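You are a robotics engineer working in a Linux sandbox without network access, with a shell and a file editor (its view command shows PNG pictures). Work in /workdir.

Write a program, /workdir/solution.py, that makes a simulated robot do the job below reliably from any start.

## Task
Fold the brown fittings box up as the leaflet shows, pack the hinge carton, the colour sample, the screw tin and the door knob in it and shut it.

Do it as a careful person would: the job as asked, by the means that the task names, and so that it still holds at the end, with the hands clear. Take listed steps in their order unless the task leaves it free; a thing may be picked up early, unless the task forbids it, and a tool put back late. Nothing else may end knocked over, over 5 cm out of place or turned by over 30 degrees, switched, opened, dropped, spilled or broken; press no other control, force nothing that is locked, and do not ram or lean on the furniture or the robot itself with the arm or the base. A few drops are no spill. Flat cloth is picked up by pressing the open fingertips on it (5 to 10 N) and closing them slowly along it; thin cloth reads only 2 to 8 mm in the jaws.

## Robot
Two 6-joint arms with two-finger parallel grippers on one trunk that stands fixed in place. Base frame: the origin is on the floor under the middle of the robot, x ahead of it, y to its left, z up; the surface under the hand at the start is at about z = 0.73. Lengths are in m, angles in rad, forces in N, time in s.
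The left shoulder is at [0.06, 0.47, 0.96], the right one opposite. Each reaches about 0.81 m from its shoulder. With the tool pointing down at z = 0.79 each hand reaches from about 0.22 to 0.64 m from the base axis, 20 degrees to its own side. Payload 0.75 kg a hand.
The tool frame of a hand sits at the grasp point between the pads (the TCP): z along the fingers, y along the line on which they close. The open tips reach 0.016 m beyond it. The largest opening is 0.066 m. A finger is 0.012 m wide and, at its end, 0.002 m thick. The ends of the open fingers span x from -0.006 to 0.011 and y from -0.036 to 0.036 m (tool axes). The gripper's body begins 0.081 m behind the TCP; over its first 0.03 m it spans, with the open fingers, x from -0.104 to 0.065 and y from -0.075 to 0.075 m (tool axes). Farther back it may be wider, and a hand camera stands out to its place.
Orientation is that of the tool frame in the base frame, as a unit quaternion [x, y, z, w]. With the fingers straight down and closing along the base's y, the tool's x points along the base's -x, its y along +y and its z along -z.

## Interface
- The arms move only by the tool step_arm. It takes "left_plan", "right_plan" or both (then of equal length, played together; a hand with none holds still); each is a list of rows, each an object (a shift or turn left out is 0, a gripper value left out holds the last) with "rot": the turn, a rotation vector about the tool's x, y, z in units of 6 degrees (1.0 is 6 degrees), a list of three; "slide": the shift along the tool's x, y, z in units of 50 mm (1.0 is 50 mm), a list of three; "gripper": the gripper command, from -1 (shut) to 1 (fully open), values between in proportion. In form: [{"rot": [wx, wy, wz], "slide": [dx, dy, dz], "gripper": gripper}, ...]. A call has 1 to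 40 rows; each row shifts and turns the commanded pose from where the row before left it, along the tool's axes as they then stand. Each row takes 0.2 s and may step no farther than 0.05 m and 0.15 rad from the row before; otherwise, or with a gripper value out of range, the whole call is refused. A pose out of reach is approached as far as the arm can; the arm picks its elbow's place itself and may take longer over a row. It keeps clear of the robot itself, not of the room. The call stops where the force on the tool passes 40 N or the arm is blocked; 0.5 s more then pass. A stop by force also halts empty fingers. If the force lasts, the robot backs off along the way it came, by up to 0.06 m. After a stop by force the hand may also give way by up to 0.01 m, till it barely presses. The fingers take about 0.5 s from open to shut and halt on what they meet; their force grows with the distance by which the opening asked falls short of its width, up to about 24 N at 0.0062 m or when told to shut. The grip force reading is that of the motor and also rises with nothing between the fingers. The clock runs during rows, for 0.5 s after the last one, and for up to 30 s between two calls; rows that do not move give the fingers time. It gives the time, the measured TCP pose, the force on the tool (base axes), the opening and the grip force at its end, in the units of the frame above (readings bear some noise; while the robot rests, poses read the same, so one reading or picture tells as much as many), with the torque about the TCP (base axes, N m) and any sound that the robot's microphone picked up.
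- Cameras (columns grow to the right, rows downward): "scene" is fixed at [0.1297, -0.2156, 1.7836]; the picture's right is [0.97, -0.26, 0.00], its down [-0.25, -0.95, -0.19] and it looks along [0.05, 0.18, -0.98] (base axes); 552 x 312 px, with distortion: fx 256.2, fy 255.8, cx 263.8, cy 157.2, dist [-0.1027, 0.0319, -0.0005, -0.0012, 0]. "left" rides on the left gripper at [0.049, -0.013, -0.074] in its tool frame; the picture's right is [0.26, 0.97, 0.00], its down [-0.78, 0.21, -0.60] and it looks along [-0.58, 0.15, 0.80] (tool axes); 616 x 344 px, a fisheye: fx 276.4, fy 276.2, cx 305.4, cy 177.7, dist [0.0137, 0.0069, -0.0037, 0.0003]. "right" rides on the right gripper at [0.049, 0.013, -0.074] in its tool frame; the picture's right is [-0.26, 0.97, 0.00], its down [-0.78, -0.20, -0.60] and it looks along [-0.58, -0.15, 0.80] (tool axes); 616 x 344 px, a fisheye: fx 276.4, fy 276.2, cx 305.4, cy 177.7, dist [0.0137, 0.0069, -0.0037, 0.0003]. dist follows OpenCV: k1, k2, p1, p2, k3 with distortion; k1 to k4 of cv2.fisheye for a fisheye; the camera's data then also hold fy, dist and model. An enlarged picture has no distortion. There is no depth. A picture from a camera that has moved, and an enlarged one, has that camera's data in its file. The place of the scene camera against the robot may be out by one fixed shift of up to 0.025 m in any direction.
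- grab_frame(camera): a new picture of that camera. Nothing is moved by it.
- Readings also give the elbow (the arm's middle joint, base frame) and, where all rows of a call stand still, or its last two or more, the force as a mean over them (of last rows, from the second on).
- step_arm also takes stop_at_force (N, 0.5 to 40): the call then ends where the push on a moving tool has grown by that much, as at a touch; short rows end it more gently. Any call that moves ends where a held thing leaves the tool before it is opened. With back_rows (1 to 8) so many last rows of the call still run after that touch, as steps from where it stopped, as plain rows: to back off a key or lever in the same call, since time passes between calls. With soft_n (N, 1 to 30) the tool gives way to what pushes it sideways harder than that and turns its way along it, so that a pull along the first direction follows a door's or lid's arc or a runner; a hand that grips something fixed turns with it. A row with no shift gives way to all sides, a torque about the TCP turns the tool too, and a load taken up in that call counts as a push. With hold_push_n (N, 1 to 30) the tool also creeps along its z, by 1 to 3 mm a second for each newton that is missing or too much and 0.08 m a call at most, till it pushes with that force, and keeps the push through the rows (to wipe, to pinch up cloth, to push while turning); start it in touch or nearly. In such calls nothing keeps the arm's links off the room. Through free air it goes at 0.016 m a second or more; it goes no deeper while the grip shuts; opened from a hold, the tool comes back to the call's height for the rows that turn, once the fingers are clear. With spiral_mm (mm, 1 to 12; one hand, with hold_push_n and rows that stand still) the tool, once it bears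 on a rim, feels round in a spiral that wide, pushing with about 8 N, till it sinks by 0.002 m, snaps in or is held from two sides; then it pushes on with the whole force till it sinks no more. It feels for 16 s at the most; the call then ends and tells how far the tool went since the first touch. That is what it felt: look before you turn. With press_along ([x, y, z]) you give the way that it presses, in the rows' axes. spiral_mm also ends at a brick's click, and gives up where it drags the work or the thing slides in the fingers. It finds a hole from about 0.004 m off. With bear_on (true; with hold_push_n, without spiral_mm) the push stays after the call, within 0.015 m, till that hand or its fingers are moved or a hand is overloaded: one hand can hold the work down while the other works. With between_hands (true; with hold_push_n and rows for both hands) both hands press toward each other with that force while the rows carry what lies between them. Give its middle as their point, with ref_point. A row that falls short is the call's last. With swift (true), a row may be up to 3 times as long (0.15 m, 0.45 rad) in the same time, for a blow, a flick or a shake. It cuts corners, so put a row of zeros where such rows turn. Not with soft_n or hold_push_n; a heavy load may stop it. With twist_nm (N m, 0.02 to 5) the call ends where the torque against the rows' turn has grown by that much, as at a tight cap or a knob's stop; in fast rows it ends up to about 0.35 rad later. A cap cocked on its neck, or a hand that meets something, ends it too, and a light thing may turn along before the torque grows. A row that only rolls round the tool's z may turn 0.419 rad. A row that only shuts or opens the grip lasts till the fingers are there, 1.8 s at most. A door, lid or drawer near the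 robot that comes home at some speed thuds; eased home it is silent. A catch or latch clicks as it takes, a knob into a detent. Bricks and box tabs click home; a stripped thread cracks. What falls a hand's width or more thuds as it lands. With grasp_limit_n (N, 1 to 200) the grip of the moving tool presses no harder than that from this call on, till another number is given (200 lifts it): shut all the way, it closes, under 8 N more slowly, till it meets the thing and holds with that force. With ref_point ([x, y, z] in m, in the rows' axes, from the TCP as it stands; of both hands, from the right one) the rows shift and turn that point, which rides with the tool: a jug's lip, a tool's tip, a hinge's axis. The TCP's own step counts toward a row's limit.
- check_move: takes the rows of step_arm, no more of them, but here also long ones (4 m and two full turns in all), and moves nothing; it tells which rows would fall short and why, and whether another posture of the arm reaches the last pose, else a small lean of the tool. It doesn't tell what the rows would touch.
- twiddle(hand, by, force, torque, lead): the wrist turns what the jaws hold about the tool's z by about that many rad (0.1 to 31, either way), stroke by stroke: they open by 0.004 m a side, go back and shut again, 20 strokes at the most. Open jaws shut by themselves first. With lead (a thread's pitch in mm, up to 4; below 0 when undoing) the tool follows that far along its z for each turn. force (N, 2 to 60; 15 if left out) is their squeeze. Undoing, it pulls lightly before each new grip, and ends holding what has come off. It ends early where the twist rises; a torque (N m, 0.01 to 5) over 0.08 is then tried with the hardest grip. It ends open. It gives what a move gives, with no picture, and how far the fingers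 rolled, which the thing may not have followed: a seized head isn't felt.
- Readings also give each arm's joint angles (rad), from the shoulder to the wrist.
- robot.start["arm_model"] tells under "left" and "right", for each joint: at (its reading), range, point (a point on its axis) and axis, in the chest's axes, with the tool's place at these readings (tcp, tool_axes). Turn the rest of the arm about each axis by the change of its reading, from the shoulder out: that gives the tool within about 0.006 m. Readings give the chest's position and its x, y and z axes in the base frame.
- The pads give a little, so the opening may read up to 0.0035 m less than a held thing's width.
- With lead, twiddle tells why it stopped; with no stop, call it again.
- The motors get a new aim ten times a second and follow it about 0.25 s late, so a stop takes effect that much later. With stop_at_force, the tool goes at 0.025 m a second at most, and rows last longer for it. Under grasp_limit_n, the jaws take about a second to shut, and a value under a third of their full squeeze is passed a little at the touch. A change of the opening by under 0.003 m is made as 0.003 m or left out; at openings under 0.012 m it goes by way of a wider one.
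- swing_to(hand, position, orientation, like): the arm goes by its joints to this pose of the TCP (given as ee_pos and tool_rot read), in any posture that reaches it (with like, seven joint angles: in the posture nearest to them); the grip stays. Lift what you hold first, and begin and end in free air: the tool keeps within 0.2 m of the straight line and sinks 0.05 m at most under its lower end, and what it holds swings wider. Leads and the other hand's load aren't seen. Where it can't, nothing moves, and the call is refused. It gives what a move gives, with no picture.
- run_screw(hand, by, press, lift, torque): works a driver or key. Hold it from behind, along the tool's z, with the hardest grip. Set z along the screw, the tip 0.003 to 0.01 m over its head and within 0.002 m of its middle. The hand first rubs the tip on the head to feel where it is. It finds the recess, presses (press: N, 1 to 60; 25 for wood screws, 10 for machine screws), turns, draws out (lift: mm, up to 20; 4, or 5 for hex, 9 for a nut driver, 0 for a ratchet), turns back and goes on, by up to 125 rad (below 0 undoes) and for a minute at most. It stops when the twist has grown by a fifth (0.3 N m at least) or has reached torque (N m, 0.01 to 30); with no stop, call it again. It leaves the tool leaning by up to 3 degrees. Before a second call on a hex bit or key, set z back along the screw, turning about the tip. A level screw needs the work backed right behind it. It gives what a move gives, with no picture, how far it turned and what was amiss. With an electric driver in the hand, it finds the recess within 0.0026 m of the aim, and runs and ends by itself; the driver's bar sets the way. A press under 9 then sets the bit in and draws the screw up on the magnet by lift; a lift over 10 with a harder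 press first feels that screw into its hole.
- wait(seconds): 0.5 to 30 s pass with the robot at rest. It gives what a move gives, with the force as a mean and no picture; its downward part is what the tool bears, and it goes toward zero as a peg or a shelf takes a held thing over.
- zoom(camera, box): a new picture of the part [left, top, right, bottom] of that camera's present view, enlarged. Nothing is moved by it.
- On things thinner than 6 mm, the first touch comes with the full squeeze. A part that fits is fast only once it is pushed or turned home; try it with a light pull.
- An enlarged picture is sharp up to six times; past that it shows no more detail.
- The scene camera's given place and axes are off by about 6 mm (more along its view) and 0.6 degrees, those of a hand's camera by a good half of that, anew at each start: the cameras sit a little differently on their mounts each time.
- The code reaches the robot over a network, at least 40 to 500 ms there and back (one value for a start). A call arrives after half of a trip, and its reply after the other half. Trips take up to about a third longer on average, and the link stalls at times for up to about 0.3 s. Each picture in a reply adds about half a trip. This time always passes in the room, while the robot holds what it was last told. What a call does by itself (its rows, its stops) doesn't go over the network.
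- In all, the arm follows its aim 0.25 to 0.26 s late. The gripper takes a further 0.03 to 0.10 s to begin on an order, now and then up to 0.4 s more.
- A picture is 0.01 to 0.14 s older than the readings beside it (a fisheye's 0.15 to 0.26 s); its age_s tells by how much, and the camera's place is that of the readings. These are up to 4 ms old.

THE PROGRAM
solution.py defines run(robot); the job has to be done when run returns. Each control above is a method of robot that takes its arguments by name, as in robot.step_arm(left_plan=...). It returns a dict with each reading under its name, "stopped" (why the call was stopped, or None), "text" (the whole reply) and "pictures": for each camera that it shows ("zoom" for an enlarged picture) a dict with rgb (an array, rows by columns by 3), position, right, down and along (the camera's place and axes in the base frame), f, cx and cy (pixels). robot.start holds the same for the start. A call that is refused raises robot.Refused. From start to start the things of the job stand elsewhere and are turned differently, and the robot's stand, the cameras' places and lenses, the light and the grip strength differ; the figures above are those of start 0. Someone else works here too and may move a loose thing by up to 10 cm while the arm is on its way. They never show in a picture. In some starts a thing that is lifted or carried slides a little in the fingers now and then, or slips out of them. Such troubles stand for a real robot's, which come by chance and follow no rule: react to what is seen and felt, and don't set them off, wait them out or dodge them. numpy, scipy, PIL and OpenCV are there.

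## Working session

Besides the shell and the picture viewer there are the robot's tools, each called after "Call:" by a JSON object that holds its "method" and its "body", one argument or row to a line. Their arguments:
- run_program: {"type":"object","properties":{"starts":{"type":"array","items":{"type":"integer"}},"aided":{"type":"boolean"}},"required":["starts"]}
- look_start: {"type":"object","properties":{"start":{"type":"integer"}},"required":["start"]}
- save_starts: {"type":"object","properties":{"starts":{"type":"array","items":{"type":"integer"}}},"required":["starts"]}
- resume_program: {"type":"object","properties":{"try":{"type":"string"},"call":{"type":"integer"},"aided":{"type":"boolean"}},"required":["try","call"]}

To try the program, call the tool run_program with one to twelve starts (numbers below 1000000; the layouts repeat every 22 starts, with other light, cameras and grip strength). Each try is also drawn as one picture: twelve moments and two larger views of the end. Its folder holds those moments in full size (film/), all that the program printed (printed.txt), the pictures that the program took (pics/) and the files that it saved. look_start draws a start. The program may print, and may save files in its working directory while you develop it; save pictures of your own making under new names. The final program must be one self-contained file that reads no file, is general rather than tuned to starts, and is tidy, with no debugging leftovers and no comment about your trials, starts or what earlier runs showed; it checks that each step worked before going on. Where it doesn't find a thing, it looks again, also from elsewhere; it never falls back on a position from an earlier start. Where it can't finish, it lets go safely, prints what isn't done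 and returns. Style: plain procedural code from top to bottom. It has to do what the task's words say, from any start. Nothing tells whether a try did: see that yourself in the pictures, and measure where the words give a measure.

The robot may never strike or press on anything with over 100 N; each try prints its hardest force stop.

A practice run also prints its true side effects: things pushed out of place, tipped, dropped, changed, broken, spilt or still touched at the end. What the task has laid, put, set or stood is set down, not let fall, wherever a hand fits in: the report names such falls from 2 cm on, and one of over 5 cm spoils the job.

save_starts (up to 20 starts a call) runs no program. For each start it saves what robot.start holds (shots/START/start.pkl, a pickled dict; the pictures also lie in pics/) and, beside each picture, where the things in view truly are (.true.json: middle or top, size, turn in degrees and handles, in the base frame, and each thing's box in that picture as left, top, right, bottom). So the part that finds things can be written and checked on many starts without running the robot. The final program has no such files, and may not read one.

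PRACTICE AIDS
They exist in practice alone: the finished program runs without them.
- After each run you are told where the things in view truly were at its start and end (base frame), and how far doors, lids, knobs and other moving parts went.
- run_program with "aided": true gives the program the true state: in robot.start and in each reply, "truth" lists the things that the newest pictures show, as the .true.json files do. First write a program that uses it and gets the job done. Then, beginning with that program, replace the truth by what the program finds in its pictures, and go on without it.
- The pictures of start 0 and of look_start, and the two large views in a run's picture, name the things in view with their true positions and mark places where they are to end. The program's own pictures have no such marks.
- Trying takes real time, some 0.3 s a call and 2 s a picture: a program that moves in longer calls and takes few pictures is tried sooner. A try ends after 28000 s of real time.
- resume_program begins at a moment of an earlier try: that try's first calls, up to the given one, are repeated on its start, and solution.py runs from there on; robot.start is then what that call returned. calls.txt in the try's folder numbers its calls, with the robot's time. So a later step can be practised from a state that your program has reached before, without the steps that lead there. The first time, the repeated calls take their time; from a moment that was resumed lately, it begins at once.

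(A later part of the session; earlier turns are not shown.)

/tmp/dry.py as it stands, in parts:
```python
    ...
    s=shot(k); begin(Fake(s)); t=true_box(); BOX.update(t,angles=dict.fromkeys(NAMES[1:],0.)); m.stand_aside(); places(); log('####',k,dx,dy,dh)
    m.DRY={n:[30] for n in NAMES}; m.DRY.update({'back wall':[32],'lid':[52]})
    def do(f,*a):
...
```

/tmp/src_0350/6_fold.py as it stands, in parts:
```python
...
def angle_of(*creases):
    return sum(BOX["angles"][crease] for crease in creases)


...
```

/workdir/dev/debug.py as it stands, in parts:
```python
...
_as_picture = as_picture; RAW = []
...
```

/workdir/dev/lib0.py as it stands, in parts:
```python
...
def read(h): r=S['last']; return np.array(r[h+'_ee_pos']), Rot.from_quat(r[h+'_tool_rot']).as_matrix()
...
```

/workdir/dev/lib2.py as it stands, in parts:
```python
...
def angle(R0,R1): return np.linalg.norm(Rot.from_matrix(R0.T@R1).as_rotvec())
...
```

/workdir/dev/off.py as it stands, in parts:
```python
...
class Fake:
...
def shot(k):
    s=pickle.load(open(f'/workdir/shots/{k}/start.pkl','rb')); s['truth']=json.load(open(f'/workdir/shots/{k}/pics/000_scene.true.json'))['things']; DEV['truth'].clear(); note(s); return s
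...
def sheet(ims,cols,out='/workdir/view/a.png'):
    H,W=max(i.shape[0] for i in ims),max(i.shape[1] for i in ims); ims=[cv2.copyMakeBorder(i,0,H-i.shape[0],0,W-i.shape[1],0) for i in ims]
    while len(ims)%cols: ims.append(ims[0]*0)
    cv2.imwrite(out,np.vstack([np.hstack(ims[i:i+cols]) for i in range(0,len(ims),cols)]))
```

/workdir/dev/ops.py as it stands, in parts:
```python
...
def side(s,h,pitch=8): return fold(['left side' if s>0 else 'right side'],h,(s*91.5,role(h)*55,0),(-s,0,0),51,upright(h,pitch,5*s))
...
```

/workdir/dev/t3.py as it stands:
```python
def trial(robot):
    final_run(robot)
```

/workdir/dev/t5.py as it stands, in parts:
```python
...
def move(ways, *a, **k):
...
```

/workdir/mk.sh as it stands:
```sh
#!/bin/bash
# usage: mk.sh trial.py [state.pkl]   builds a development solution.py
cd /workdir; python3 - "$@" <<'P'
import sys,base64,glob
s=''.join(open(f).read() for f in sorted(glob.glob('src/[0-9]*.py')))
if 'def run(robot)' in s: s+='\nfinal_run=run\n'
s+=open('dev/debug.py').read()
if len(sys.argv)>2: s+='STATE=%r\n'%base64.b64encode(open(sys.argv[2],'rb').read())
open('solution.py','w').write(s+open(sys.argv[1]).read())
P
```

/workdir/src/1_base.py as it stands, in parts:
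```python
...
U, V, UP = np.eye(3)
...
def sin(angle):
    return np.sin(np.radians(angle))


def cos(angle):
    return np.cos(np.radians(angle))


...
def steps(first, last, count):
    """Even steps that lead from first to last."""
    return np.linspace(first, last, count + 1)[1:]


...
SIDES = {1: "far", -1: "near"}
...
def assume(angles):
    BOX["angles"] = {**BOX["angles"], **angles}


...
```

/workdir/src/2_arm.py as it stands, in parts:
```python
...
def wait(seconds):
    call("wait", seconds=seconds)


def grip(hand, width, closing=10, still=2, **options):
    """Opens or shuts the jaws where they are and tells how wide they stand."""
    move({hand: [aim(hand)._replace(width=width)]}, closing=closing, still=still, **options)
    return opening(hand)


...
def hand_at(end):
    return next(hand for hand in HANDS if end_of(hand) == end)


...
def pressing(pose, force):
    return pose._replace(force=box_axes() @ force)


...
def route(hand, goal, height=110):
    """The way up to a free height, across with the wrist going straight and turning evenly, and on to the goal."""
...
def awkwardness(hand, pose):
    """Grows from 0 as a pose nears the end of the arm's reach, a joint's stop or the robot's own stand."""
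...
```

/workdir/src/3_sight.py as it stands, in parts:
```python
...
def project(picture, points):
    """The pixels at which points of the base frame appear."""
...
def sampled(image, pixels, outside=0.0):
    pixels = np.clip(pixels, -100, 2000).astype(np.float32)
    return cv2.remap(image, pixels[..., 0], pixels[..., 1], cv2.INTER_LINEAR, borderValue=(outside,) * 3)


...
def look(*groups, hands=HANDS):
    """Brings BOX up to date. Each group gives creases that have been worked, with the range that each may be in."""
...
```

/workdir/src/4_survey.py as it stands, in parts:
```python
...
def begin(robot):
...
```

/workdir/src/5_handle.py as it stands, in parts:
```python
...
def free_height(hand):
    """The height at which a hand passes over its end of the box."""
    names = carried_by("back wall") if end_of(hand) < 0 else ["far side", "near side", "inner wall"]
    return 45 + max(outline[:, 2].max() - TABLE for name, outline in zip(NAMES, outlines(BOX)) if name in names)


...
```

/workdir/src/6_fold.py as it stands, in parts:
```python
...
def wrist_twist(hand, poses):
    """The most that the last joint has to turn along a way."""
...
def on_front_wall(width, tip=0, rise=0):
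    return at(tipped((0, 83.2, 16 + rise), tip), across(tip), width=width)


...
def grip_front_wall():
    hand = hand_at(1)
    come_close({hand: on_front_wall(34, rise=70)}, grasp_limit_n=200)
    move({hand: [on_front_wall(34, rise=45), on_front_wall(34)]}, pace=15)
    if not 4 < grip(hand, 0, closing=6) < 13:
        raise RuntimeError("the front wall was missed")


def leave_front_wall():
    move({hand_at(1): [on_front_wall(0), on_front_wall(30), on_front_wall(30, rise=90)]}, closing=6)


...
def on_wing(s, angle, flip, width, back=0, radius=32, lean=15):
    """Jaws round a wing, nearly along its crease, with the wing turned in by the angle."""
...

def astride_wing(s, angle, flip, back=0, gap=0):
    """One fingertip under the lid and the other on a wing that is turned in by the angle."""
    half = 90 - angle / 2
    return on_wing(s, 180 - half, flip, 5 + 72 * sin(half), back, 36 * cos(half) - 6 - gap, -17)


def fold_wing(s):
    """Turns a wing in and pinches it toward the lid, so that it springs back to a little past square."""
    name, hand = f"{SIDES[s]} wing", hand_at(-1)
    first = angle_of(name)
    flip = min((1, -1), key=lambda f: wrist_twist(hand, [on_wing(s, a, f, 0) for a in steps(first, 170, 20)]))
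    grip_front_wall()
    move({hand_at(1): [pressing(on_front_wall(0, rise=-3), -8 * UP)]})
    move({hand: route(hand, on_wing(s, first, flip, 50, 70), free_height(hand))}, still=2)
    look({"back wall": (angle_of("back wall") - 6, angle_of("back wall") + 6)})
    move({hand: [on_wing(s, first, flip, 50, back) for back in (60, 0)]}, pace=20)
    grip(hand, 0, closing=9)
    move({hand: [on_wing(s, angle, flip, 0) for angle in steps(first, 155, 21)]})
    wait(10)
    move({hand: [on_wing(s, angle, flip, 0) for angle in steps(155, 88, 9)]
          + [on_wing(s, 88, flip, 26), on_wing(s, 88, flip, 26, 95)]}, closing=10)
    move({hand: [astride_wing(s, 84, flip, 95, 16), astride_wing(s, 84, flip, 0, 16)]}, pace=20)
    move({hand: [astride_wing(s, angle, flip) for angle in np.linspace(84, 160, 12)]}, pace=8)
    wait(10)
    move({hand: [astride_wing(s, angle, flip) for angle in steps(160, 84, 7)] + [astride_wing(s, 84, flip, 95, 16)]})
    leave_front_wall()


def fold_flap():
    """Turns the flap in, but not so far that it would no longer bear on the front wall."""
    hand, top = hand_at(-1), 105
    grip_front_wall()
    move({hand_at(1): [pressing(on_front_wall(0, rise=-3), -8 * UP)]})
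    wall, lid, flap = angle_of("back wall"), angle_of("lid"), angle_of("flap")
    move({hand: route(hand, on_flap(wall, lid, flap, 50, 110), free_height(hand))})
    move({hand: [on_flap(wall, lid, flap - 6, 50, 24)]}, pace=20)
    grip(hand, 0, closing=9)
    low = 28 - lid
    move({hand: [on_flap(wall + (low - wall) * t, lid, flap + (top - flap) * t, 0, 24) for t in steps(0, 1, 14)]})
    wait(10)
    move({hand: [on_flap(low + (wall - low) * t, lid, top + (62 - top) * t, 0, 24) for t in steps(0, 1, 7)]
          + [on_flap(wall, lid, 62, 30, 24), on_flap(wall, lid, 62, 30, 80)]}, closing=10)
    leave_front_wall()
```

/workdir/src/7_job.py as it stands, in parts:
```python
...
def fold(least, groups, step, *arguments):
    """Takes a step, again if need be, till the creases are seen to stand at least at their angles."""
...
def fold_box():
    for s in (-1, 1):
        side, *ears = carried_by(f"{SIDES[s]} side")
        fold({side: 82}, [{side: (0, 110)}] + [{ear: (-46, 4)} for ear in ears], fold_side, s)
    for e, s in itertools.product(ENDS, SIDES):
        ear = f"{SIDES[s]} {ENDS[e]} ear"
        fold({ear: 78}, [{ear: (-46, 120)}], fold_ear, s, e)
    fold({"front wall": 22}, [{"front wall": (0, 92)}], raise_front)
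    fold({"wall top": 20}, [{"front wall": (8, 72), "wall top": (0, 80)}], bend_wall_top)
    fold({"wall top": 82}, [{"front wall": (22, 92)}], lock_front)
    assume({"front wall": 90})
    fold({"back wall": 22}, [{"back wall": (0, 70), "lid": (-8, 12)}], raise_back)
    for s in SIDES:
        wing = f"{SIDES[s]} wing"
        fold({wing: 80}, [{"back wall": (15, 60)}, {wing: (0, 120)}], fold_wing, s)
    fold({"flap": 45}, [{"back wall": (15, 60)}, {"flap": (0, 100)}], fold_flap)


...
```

Call:
{"method": "resume_program", "body": {
  "try": "067_start28",
  "call": 345,
  "aided": true
}}

```text
start 28: the program ran to its end; ended at 1010 s after 128 calls; force stops 0; side effects: none; picture: runs/077_start28/film.png
truly, at the start (base frame, m): brown fittings box middle [0.47, -0.011, 0.731], turned 13.0 degrees; hinge carton middle [0.512, -0.386, 0.741], turned 114.0 degrees; brown fittings box inside top [0.469, -0.01, 0.733], turned 13.0 degrees; colour sample middle [0.38, -0.342, 0.739], turned -96.0 degrees; screw tin middle [0.292, 0.396, 0.74], turned -64.0 degrees; door knob middle [0.388, 0.434, 0.741], turned 66.0 degrees; brown fittings box left front ear middle [0.381, -0.148, 0.731], turned to -0.0 degrees (shut 90.0, open 0.0); brown fittings box left side middle [0.356, -0.038, 0.731], turned to 0.0 degrees (shut 90.0, open 0.0); brown fittings box front wall middle [0.495, -0.121, 0.731], turned to -0.0 degrees (shut 90.0, open 0.0); brown fittings box wall top middle [0.502, -0.149, 0.731], turned to -0.0 degrees (shut 90.0, open 0.0); brown fittings box left back ear middle [0.33, 0.071, 0.731], turned to 0.0 degrees (shut 90.0, open 0.0); brown fittings box left lid wing middle [0.315, 0.181, 0.731], turned to 0.0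 degrees (shut 90.0, open 0.0); brown fittings box inner wall middle [0.508, -0.177, 0.731], turned to -0.0 degrees (shut 90.0, open 0.0); brown fittings box back wall middle [0.444, 0.098, 0.731], turned to -0.0 degrees (shut 90.0, open 0.0); brown fittings box lid middle [0.42, 0.202, 0.731], turned to 0.0 degrees (shut 90.0, open 0.0); brown fittings box lid flap middle [0.397, 0.302, 0.731], turned to 0.0 degrees (shut 90.0, open 0.0)
truly, at the end (base frame, m): brown fittings box middle [0.394, -0.043, 0.731], turned -1.0 degrees; hinge carton middle [0.563, -0.408, 0.741], turned -119.0 degrees; brown fittings box inside top [0.394, -0.041, 0.733], turned -1.0 degrees; colour sample middle [0.577, -0.306, 0.739], turned -90.0 degrees; screw tin middle [0.292, 0.396, 0.74], turned -64.0 degrees; door knob middle [0.388, 0.434, 0.741], turned 66.0 degrees; brown fittings box lid flap middle [0.399, 0.24, 0.861], turned to -6.4 degrees (shut 90.0, open 0.0); brown fittings box lid middle [0.397, 0.153, 0.806], turned to -1.0 degrees (shut 90.0, open 0.0); brown fittings box left lid wing middle [0.31, 0.147, 0.825], turned to 90.5 degrees (shut 90.0, open 0.0); brown fittings box right lid wing middle [0.484, 0.144, 0.825], turned to 88.5 degrees (shut 90.0, open 0.0); brown fittings box wall top middle [0.392, -0.126, 0.783], turned to 90.0 degrees (shut 90.0, open 0.0); brown fittings box front wall middle [0.392, -0.13, 0.757], turned to 89.4 degrees (shut 90.0, open 0.0); brown fittings box inner wall middle [0.392, -0.123, 0.757], turned to 89.2 degrees (shut 90.0, open 0.0); brown fittings box back wall middle [0.396, 0.065, 0.746], turned to 34.9 degrees (shut 90.0, open 0.0); brown fittings box left back ear middle [0.332, 0.042, 0.757], turned to 88.9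 degrees (shut 90.0, open 0.0); brown fittings box right back ear middle [0.458, 0.039, 0.756], turned to 89.8 degrees (shut 90.0, open 0.0)
truly, parts that move: brown fittings box left front ear turns from 90 (shut) to 0 (open) degrees: -0 at the start, -39.5 to 150.7 on the way, 89.6 at the end; brown fittings box left side turns from 90 (shut) to 0 (open) degrees: 0 at the start, 0 to 149.5 on the way, 89.5 at the end; brown fittings box front wall turns from 90 (shut) to 0 (open) degrees: -0 at the start, -0 to 90.5 on the way, 89.4 at the end; brown fittings box wall top turns from 90 (shut) to 0 (open) degrees: -0 at the start, -0 to 98.4 on the way, 90 at the end; brown fittings box left back ear turns from 90 (shut) to 0 (open) degrees: 0 at the start, -39.5 to 149.8 on the way, 88.9 at the end; brown fittings box left lid wing turns from 90 (shut) to 0 (open) degrees: 0 at the start, 0 to 151.8 on the way, 90.5 at the end; brown fittings box inner wall turns from 90 (shut) to 0 (open) degrees: -0 at the start, -0 to 109.3 on the way, 89.2 at the end; brown fittings box back wall turns from 90 (shut) to 0 (open) degrees: -0 at the start, -0.7 to 39.1 on the way, 34.9 at the end
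```

```bash
cd /workdir; cat runs/077_start28/log.txt | cut -c1-250
```

```text
>> fold_wing_1 call 345 t787
>> 349 box [-0 -2] lid=-1 flap=1 fw=0 nw=0 r[-2 84 86] e[-2 0 0] w34/34 F[0 0 2]
#352 t792 look box 395 -42 -92.1 err -0.5 -1.6 -0.1 wt=85(90.0)
>> 356 box [0 -2] lid=-1 flap=1 nw=0 r[-0 83 17] e[-0 0 1] w34/34 F[1 -1 2]
>> 360 box [0 -2] lid=-1 flap=1 nw=0 r[-1 84 15] e[-1 1 -1] w9/0 F[-3 2 4]
>> 364 box [0 -2] lid=-1 flap=1 nw=0 r[-1 84 14] e[-1 1 1] w8/0 F[-0 1 17]
>> 369 box [0 -2] lid=-1 flap=1 fw=0 l[134 -292 128] e[-3 -2 -4] w50/50 F[-7 -0 2]
#371 t826 look box 393 -41 -92.0 err -2.3 -1.4 -0.0 wt=85(90.4)
>> 375 box [2 -2] lid=-1 flap=1 fw=0 l[118 -233 95] e[-1 1 -1] w50/50 F[2 0 1]
>> 379 box [2 -2] lid=-1 flap=1 fw=-0 l[116 -233 92] e[-3 1 -4] w2/0 F[0 -0 1]
>> 383 box [-1 -3] bw=31 lid=-9 flap=-16 fw=142 l[ 61 -234 105] e[3 -7 -2] w4/0 F[3 1 0]
>> 388 box [0 -2] lid=-3 flap=-6 fw=85 l[ 88 -284 190] e[-1 -3 -2] w26/26 F[-0 -0 -4]
>> 392 box [0 -2] lid=-3 flap=-6 fw=85 l[ 83 -232 96] e[-3 0 -1] w59/59 F[0 -1 2]
>> 396 box [-2 -3] lid=-1 flap=-6 fw=149 l[ 61 -234 102] e[3 -3 2] w17/18 F[2 -1 -3]
>> 401 box [-3 -3] lid=-1 flap=-6 fw=89 l[101 -319 128] e[-3 1 -0] w58/59 F[-7 -1 3]
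>> 405 box [-2 -1] lid=-1 flap=-6 fw=89 r[-2 84 105] e[-2 0 -1] w30/30 F[1 -0 -3]
#409 t898 look box 391 -42 -90.8 err -0.2 -2.1 0.2 wt=85(90.2) bw=35(34.0) flap=0(-5.5) fw=89(88.6)
>> fold_wing_-1 call 409 t898
>> 413 box [0 -2] lid=-1 flap=-6 fw=89 nw=0 r[-3 85 84] e[-3 1 -2] w34/34 F[-1 2 2]
#416 t905 look box 391 -43 -90.9 err -0.1 -2.9 0.1 wt=85(90.2) flap=0(-5.5)
>> 420 box [0 -3] lid=-1 flap=-6 fw=89 nw=0 r[-1 83 16] e[-1 -0 0] w34/34 F[1 -1 1]
>> 424 box [0 -2] lid=-1 flap=-6 fw=89 nw=0 r[-2 83 16] e[-2 0 -0] w9/0 F[1 0 6]
>> 428 box [0 -2] lid=-1 flap=-6 fw=89 nw=0 r[-2 83 13] e[-2 0 0] w8/0 F[-3 4 16]
>> 432 box [0 -2] lid=-1 flap=-5 nw=0 l[-136 -288 136] e[1 1 1] w50/50 F[1 -0 2]
#434 t931 look box 393 -44 -90.9 err 2.5 -3.1 0.1 wt=85(90.5) flap=0(-5.4)
>> 438 box [-3 -3] lid=-1 flap=-5 nw=0 l[-119 -233 98] e[0 1 1] w50/50 F[-3 -2 3]
>> 442 box [-3 -3] lid=-2 flap=-5 nw=1 l[-117 -232 97] e[2 2 0] w2/0 F[-2 -2 -0]
>> 446 box [-2 -3] bw=39 lid=-13 flap=-18 fw=89 nw=143 l[-64 -229 104] e[-6 -3 -4] w3/0 F[-8 -7 3]
>> 451 box [-1 -2] flap=-6 nw=86 l[-92 -283 192] e[-3 -1 -1] w26/26 F[0 -0 -3]
>> 455 box [-1 -2] lid=-3 flap=-6 nw=86 l[-85 -232 99] e[0 0 2] w59/59 F[-3 -2 3]
>> 459 box [1 -2] lid=-1 flap=-6 fw=89 nw=152 l[-62 -229 100] e[-4 1 -1] w17/18 F[-4 -2 -4]
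>> 464 box [2 -2] lid=-1 flap=-6 nw=90 l[-103 -319 130] e[2 2 1] w58/59 F[2 -0 -4]
>> 468 box [1 -1] lid=-1 flap=-6 nw=90 r[-1 86 107] e[-1 3 1] w30/30 F[0 -0 -3]
#473 t1009 look box 394 -45 -91.2 err 0.0 -2.3 -0.2 wt=85(90.0) nw=92(90.5) bw=37(34.9) flap=0(-6.4)
END t1009 calls 473 cpu 4
```

```bash
cd /workdir && python3 - <<'E'
s=open('src/6_fold.py').read()
a=s.index('def astride_wing('); b=s.index('def fold_flap')
new='''def astride_wing(s, angle, flip, back=0, gap=0):
    """One fingertip under the lid and the other on a wing that is turned in by the angle."""
    half = 90 - angle / 2
    return on_wing(s, 180 - half, flip, 82 * sin(half) - 2, back, 36 * cos(half) - 6 - gap, -15)


def turn_wing(s):
    """Grips a wing and turns it as far in as the fingers allow."""
    hand, first, top = hand_at(-1), angle_of(f"{SIDES[s]} wing"), 155
    flip = min((1, -1), key=lambda f: wrist_twist(hand, [on_wing(s, a, f, 0) for a in steps(first, top, 20)]))
    move({hand: route(hand, on_wing(s, first, flip, 50, 70), free_height(hand))}, still=2)
    look({"back wall": (angle_of("back wall") - 6, angle_of("back wall") + 6)})
    move({hand: [on_wing(s, first, flip, 50, back) for back in (60, 0)]}, pace=20)
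    grip(hand, 0, closing=9)
    move({hand: [on_wing(s, angle, flip, 0) for angle in steps(first, top, 21)]})
    wait(10)
    move({hand: [on_wing(s, angle, flip, 0) for angle in steps(top, 88, 9)]
          + [on_wing(s, 88, flip, 26), on_wing(s, 88, flip, 26, 95)]}, closing=10)
    assume({f"{SIDES[s]} wing": 85})


def fold_wing(s):
    """Turns a wing in and pinches it toward the lid, so that it stays a little past square and clears the side."""
    hand = hand_at(-1)
    grip_front_wall()
    move({hand_at(1): [pressing(on_front_wall(0, rise=-3), -8 * UP)]})
    if angle_of(f"{SIDES[s]} wing") < 78:
        turn_wing(s)
    flip = min((1, -1), key=lambda f: wrist_twist(hand, [astride_wing(s, angle, f) for angle in (84, 160)]))
    move({hand: route(hand, astride_wing(s, 84, flip, 95, 16), free_height(hand))}, still=2)
    look({f"{SIDES[s]} wing": (0, 120)})
    if angle_of(f"{SIDES[s]} wing") > 72:
        move({hand: [astride_wing(s, 84, flip, back, 16) for back in (90, 0)]}, pace=20)
        move({hand: [astride_wing(s, angle, flip) for angle in np.linspace(84, 160, 12)]}, pace=8)
        wait(10)
        move({hand: [astride_wing(s, angle, flip) for angle in steps(160, 84, 7)] + [astride_wing(s, 84, flip, 95, 16)]})
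    leave_front_wall()


'''
open('src/6_fold.py','w').write(s[:a]+new+s[b:])
s=open('src/7_job.py').read()
s=s.replace('fold({wing: 80}','fold({wing: 90}')
open('src/7_job.py','w').write(s)
E
sed -i "s/m.DRY.update({'back wall':\[32\],'lid':\[52\]})/m.DRY.update({'back wall':[32],'lid':[52],'far wing':[86],'near wing':[86]})/" /tmp/dry.py; cp /tmp/dry.py dev/dry.py; python3 /tmp/dry.py '[(0,0,0,0),(0,12,13,3),(0,-6,-13,-3),(0,12,-13,-3),(0,-6,13,3),(0,12,13,-3),(0,-6,-13,3)]' 2>&1 | grep -E "####|wing|jump|ERR"; grep -v "^$" runs/071_start61/log.txt | cut -c1-150 | head -60
```

```text
#### 0 0 0 0
== fold_wing(1,) {'rlim5': 13} rows 265
#### 0 12 13 3
== fold_wing(1,) {'rlim1': 15, 'rlim5': 7} rows 265
#### 0 -6 -13 -3
== fold_wing(-1,) {'rplat': -6} rows 249
#### 0 12 -13 -3
== fold_wing(1,) {'rlim5': 17} rows 265
== fold_wing(-1,) {'rplat': 5} rows 249
#### 0 -6 13 3
== fold_wing(1,) {'rlim5': 7} rows 263
#### 0 12 13 -3
== fold_wing(1,) {'rlim5': 14} rows 265
== fold_wing(-1,) {'rplat': 5} rows 251
#### 0 -6 -13 3
== fold_wing(1,) {'rlim5': 11} rows 263
   spot screw tin scene [360. 417.] err [-3.  0.] 0
   spot door knob scene [480. 394.] err [ 1. -5.] 0
   spot hinge carton scene [ 542. -343.] err [-1.  0.] 1
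   spot colour sample right [ 396. -351.] err [-3.  1.] -1
>> park_hingecarton call 48 t110
   spot hinge carton right [ 542. -344.] err [-1. -1.] 1
   spot hinge carton right [ 542. -344.] err [-1. -1.] 1
   spot hinge carton right [ 551. -344.] err [-1. -1.] 0
>> park_hingecarton call 70 t150
   spot hinge carton right [ 550. -344.] err [-2. -1.] 0
   spot hinge carton right [ 502. -320.] err [2. 5.] 0
>> park_hingecarton call 76 t165
   spot hinge carton right [ 498. -326.] err [-2. -1.] 0
   spot hinge carton right [ 499. -325.] err [-1.  0.] 0
   spot hinge carton right [ 325. -441.] err [-3. -1.] 1
>> park_hingecarton call 95 t205
   spot hinge carton right [ 326. -440.] err [-2.  0.] 1
   spot hinge carton right [ 326. -440.] err [-2.  0.] 1
PRINT the hinge carton slipped out of the fingers; looking again
   spot hinge carton right [ 326. -436.] err [-2.  1.] 0
>> park_hingecarton call 137 t307
   spot hinge carton right [ 326. -437.] err [-2.  0.] 0
   spot hinge carton right [ 326. -438.] err [-2. -1.] 0
   spot hinge carton right [ 326. -440.] err [-4.  0.] 0
>> park_hingecarton call 156 t339
   spot hinge carton right [ 327. -440.] err [-3.  0.] 0
   spot hinge carton right [ 327. -440.] err [-3.  0.] 0
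   spot hinge carton right [ 328. -440.] err [-3.  0.] 1
>> park_hingecarton call 175 t375
   spot hinge carton right [ 328. -440.] err [-3.  0.] 1
   spot hinge carton right [ 328. -441.] err [-3. -1.] 1
   spot hinge carton right [ 328. -439.] err [-3.  0.] 1
>> park_hingecarton call 193 t409
   spot hinge carton right [ 329. -439.] err [-2.  0.] 1
   spot hinge carton right [ 328. -439.] err [-3.  0.] 1
   spot hinge carton right [ 325. -440.] err [-3.  0.] 1
>> park_hingecarton call 211 t443
   spot hinge carton right [ 326. -439.] err [-2.  1.] 1
   spot hinge carton right [ 326. -440.] err [-2.  0.] 1
   spot hinge carton right [ 322. -442.] err [-2.  0.] 0
>> park_hingecarton call 233 t482
   spot hinge carton right [ 322. -442.] err [-2.  0.] 0
   spot hinge carton right [ 322. -442.] err [-2.  0.] 0
   spot hinge carton right [ 324. -444.] err [-2.  0.] 0
PRINT Not done: there is no room to fold the box.
END t524 calls 256 cpu 35
```

```bash
cd /workdir && python3 - <<'E'
s=open('src/6_fold.py').read()
s=s.replace('''    flip = min((1, -1), key=lambda f: wrist_twist(hand, [astride_wing(s, angle, f) for angle in (84, 160)]))
''','''    flip = min((1, -1), key=lambda f: sum(awkwardness(hand, astride_wing(s, angle, f, 0, 16)) for angle in (84, 160)))
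''')
open('src/6_fold.py','w').write(s)
E
python3 /tmp/dry.py '[(0,0,0,0),(0,12,13,3),(0,-6,-13,-3),(0,12,-13,-3),(0,-6,13,3),(0,12,13,-3),(0,-6,-13,3)]' 2>&1 | grep -E "####|wing|jump|ERR"; cat /tmp/d3.py; cat dev/off.py
```

```text
#### 0 0 0 0
== fold_wing(1,) {'rlim5': 13} rows 265
#### 0 12 13 3
== fold_wing(1,) {'rlim1': 15, 'rlim5': 7} rows 265
#### 0 -6 -13 -3
== fold_wing(-1,) {'rplat': -6} rows 249
#### 0 12 -13 -3
== fold_wing(1,) {'rlim5': 17} rows 265
== fold_wing(-1,) {'rplat': 5} rows 249
#### 0 -6 13 3
== fold_wing(1,) {'rlim5': 7} rows 263
#### 0 12 13 -3
== fold_wing(1,) {'rlim5': 14} rows 265
== fold_wing(-1,) {'rplat': 5} rows 251
#### 0 -6 -13 3
== fold_wing(1,) {'rlim5': 11} rows 263
import sys,time; sys.path.insert(0,'/workdir/dev'); from off import *
DEV['dry']=True
for k in range(22):
    s=shot(k); begin(Fake(s)); t=true_box(); BOX.update(t,angles=dict.fromkeys(NAMES[1:],0.)); m.stand_aside(); report('')
    for n in ITEMS:
        t=DEV['truth'].get(n)
        if t: PLACES[n]=(np.array(t['centre'])*1000,t['yaw'])
    CAMERA['scene'].update(table=0.0); pic=m._as_picture('scene',s['pictures']['scene']); m.zoom_on=lambda *a: dict(pic,brown=pic['brown']*0,light=pic['light']*0)
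    def spot_item(p,name,mid,r):
        if r==30: PLACES[name]=(np.array([*mid[:2],740]),PLACES[name][1])
        return True
    m.spot_item=spot_item; m.take=lambda h:None; out=[]; m.holds=lambda *a:True; m.DRY={}
    for n in PLACES:
        if room_left(PLACES[n][0])<half_size(n)+12: a=PLACES[n][0]; park(n); out.append('%s %s->%s room %d'%(n[:5],a[:2].round(),PLACES[n][0][:2].round(),room_left(PLACES[n][0])-half_size(n)))
    drag_blank(); report('%d %s'%(k,out))
    BOX['angles']={**dict.fromkeys(NAMES[1:],90.),'back wall':32,'lid':0,'flap':61}
    for n in PLACES:
        for i in range(3):
            if not in_box(n): pack(n)
        if i!=2 or not in_box(n): log('fail',n)
    report('   pack %d'%len(PLACES))
print(''.join(l for l in open('log.txt') if not l.startswith('==  {')))
"""offline helpers"""
import sys,os,pickle,json,glob; os.chdir('/tmp'); sys.path[:0]=['/workdir']
import builtins, solution as m; from solution import *; print=builtins.print
class Fake:
    def __init__(s,start): s.start=start; s.queue=[]
    def next(s,key):
        c,d,r=s.queue.pop(0); ROBOT['reading']=r; return dict(r,pictures={key:d},text='')
    def zoom(s,**k): return s.next('zoom')
    def grab_frame(s,camera): return s.next(camera)
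def shot(k):
    s=pickle.load(open(f'/workdir/shots/{k}/start.pkl','rb')); s['truth']=json.load(open(f'/workdir/shots/{k}/pics/000_scene.true.json'))['things']; DEV['truth'].clear(); note(s); return s
def load(f):
    r=pickle.load(open(f,'rb')); st=load_state(r['state'])
    r['pics']=[(c,dict(d,rgb=cv2.imdecode(np.frombuffer(d['rgb'],np.uint8),1)),{**{h+'_grip_width':aim(h).width/1000 for h in HANDS},**q}) for c,d,q in r['pics']]
    ROBOT.update(link=Fake({'pictures':{'scene':dict(st['scene'],rgb=np.zeros((312,552,3),np.uint8))}}),reading=r['pics'][0][2],clicks=0); ROBOT['link'].queue=list(r['pics']); return r
def pictures(r):
    out=[]
    for c,d,q in r['pics']: ROBOT['reading']=q; out.append(m._as_picture(c,d))
    return out
def drawn(p,box=None,fx=1.0):
    im=cv2.resize(np.clip(p['colour'],0,255).astype(np.uint8)[:,:,::-1],None,fx=fx,fy=fx,interpolation=cv2.INTER_CUBIC)
    if box:
        e=visible_edges(p,box,NAMES)
        if len(e['point']):
            s,b,h=edge_strength(p,e,1)
            for (x,y),fr,st,hi in zip(e['pixel'],e['free'],s.max(1),h.any(1)):
                cv2.circle(im,(int((x+.5)*fx),int((y+.5)*fx)),1,(160,160,160) if hi else (0,0,255) if st<0.35 else (0,255,0) if fr else (255,255,0),-1)
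    return im
def sheet(ims,cols,out='/workdir/view/a.png'):
    H,W=max(i.shape[0] for i in ims),max(i.shape[1] for i in ims); ims=[cv2.copyMakeBorder(i,0,H-i.shape[0],0,W-i.shape[1],0) for i in ims]
    while len(ims)%cols: ims.append(ims[0]*0)
    cv2.imwrite(out,np.vstack([np.hstack(ims[i:i+cols]) for i in range(0,len(ims),cols)]))
```

View /workdir/runs/071_start61/film.png

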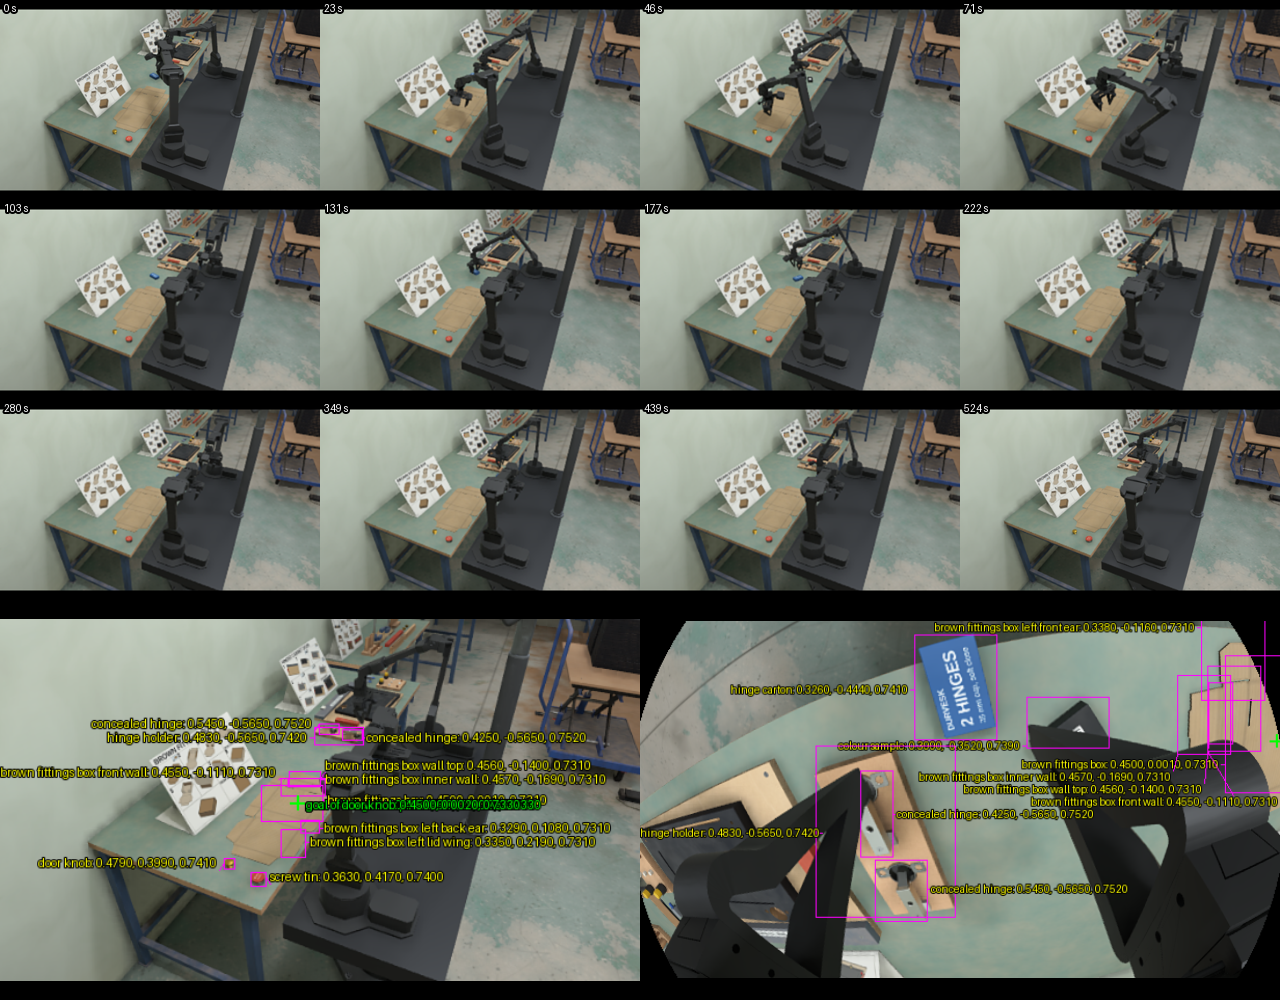

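```bash
cd /workdir && ./mk.sh dev/t3.py && cat > /tmp/e1.py <<'E'
import sys; sys.path.insert(0,'/workdir/dev'); from off import *
DEV['dry']=True; ims=[]
for k in eval(sys.argv[1]):
    s=shot(k); begin(Fake(s)); p=m._as_picture('scene',s['pictures']['scene'])
    xs,ys=np.meshgrid(np.arange(780,100,-4.),np.arange(720,-760,-4.),indexing='ij'); g=np.stack([xs,ys,xs*0+730],-1)
    im=np.clip(sampled(p['colour'],project(p,g)),0,255).astype(np.uint8)[:,:,::-1].copy()
    for x in (200,250,300): im[(780-x)//4,::3]=(0,0,255)
    for y in (-500,0,500): im[::3,(720-y)//4]=(255,0,0)
    cv2.putText(im,str(k),(5,15),0,0.5,(0,255,255)); ims.append(im)
sheet(ims,4)
E
python3 /tmp/e1.py 'list(range(22))+[39,61]'
```

```text
(no output)
```

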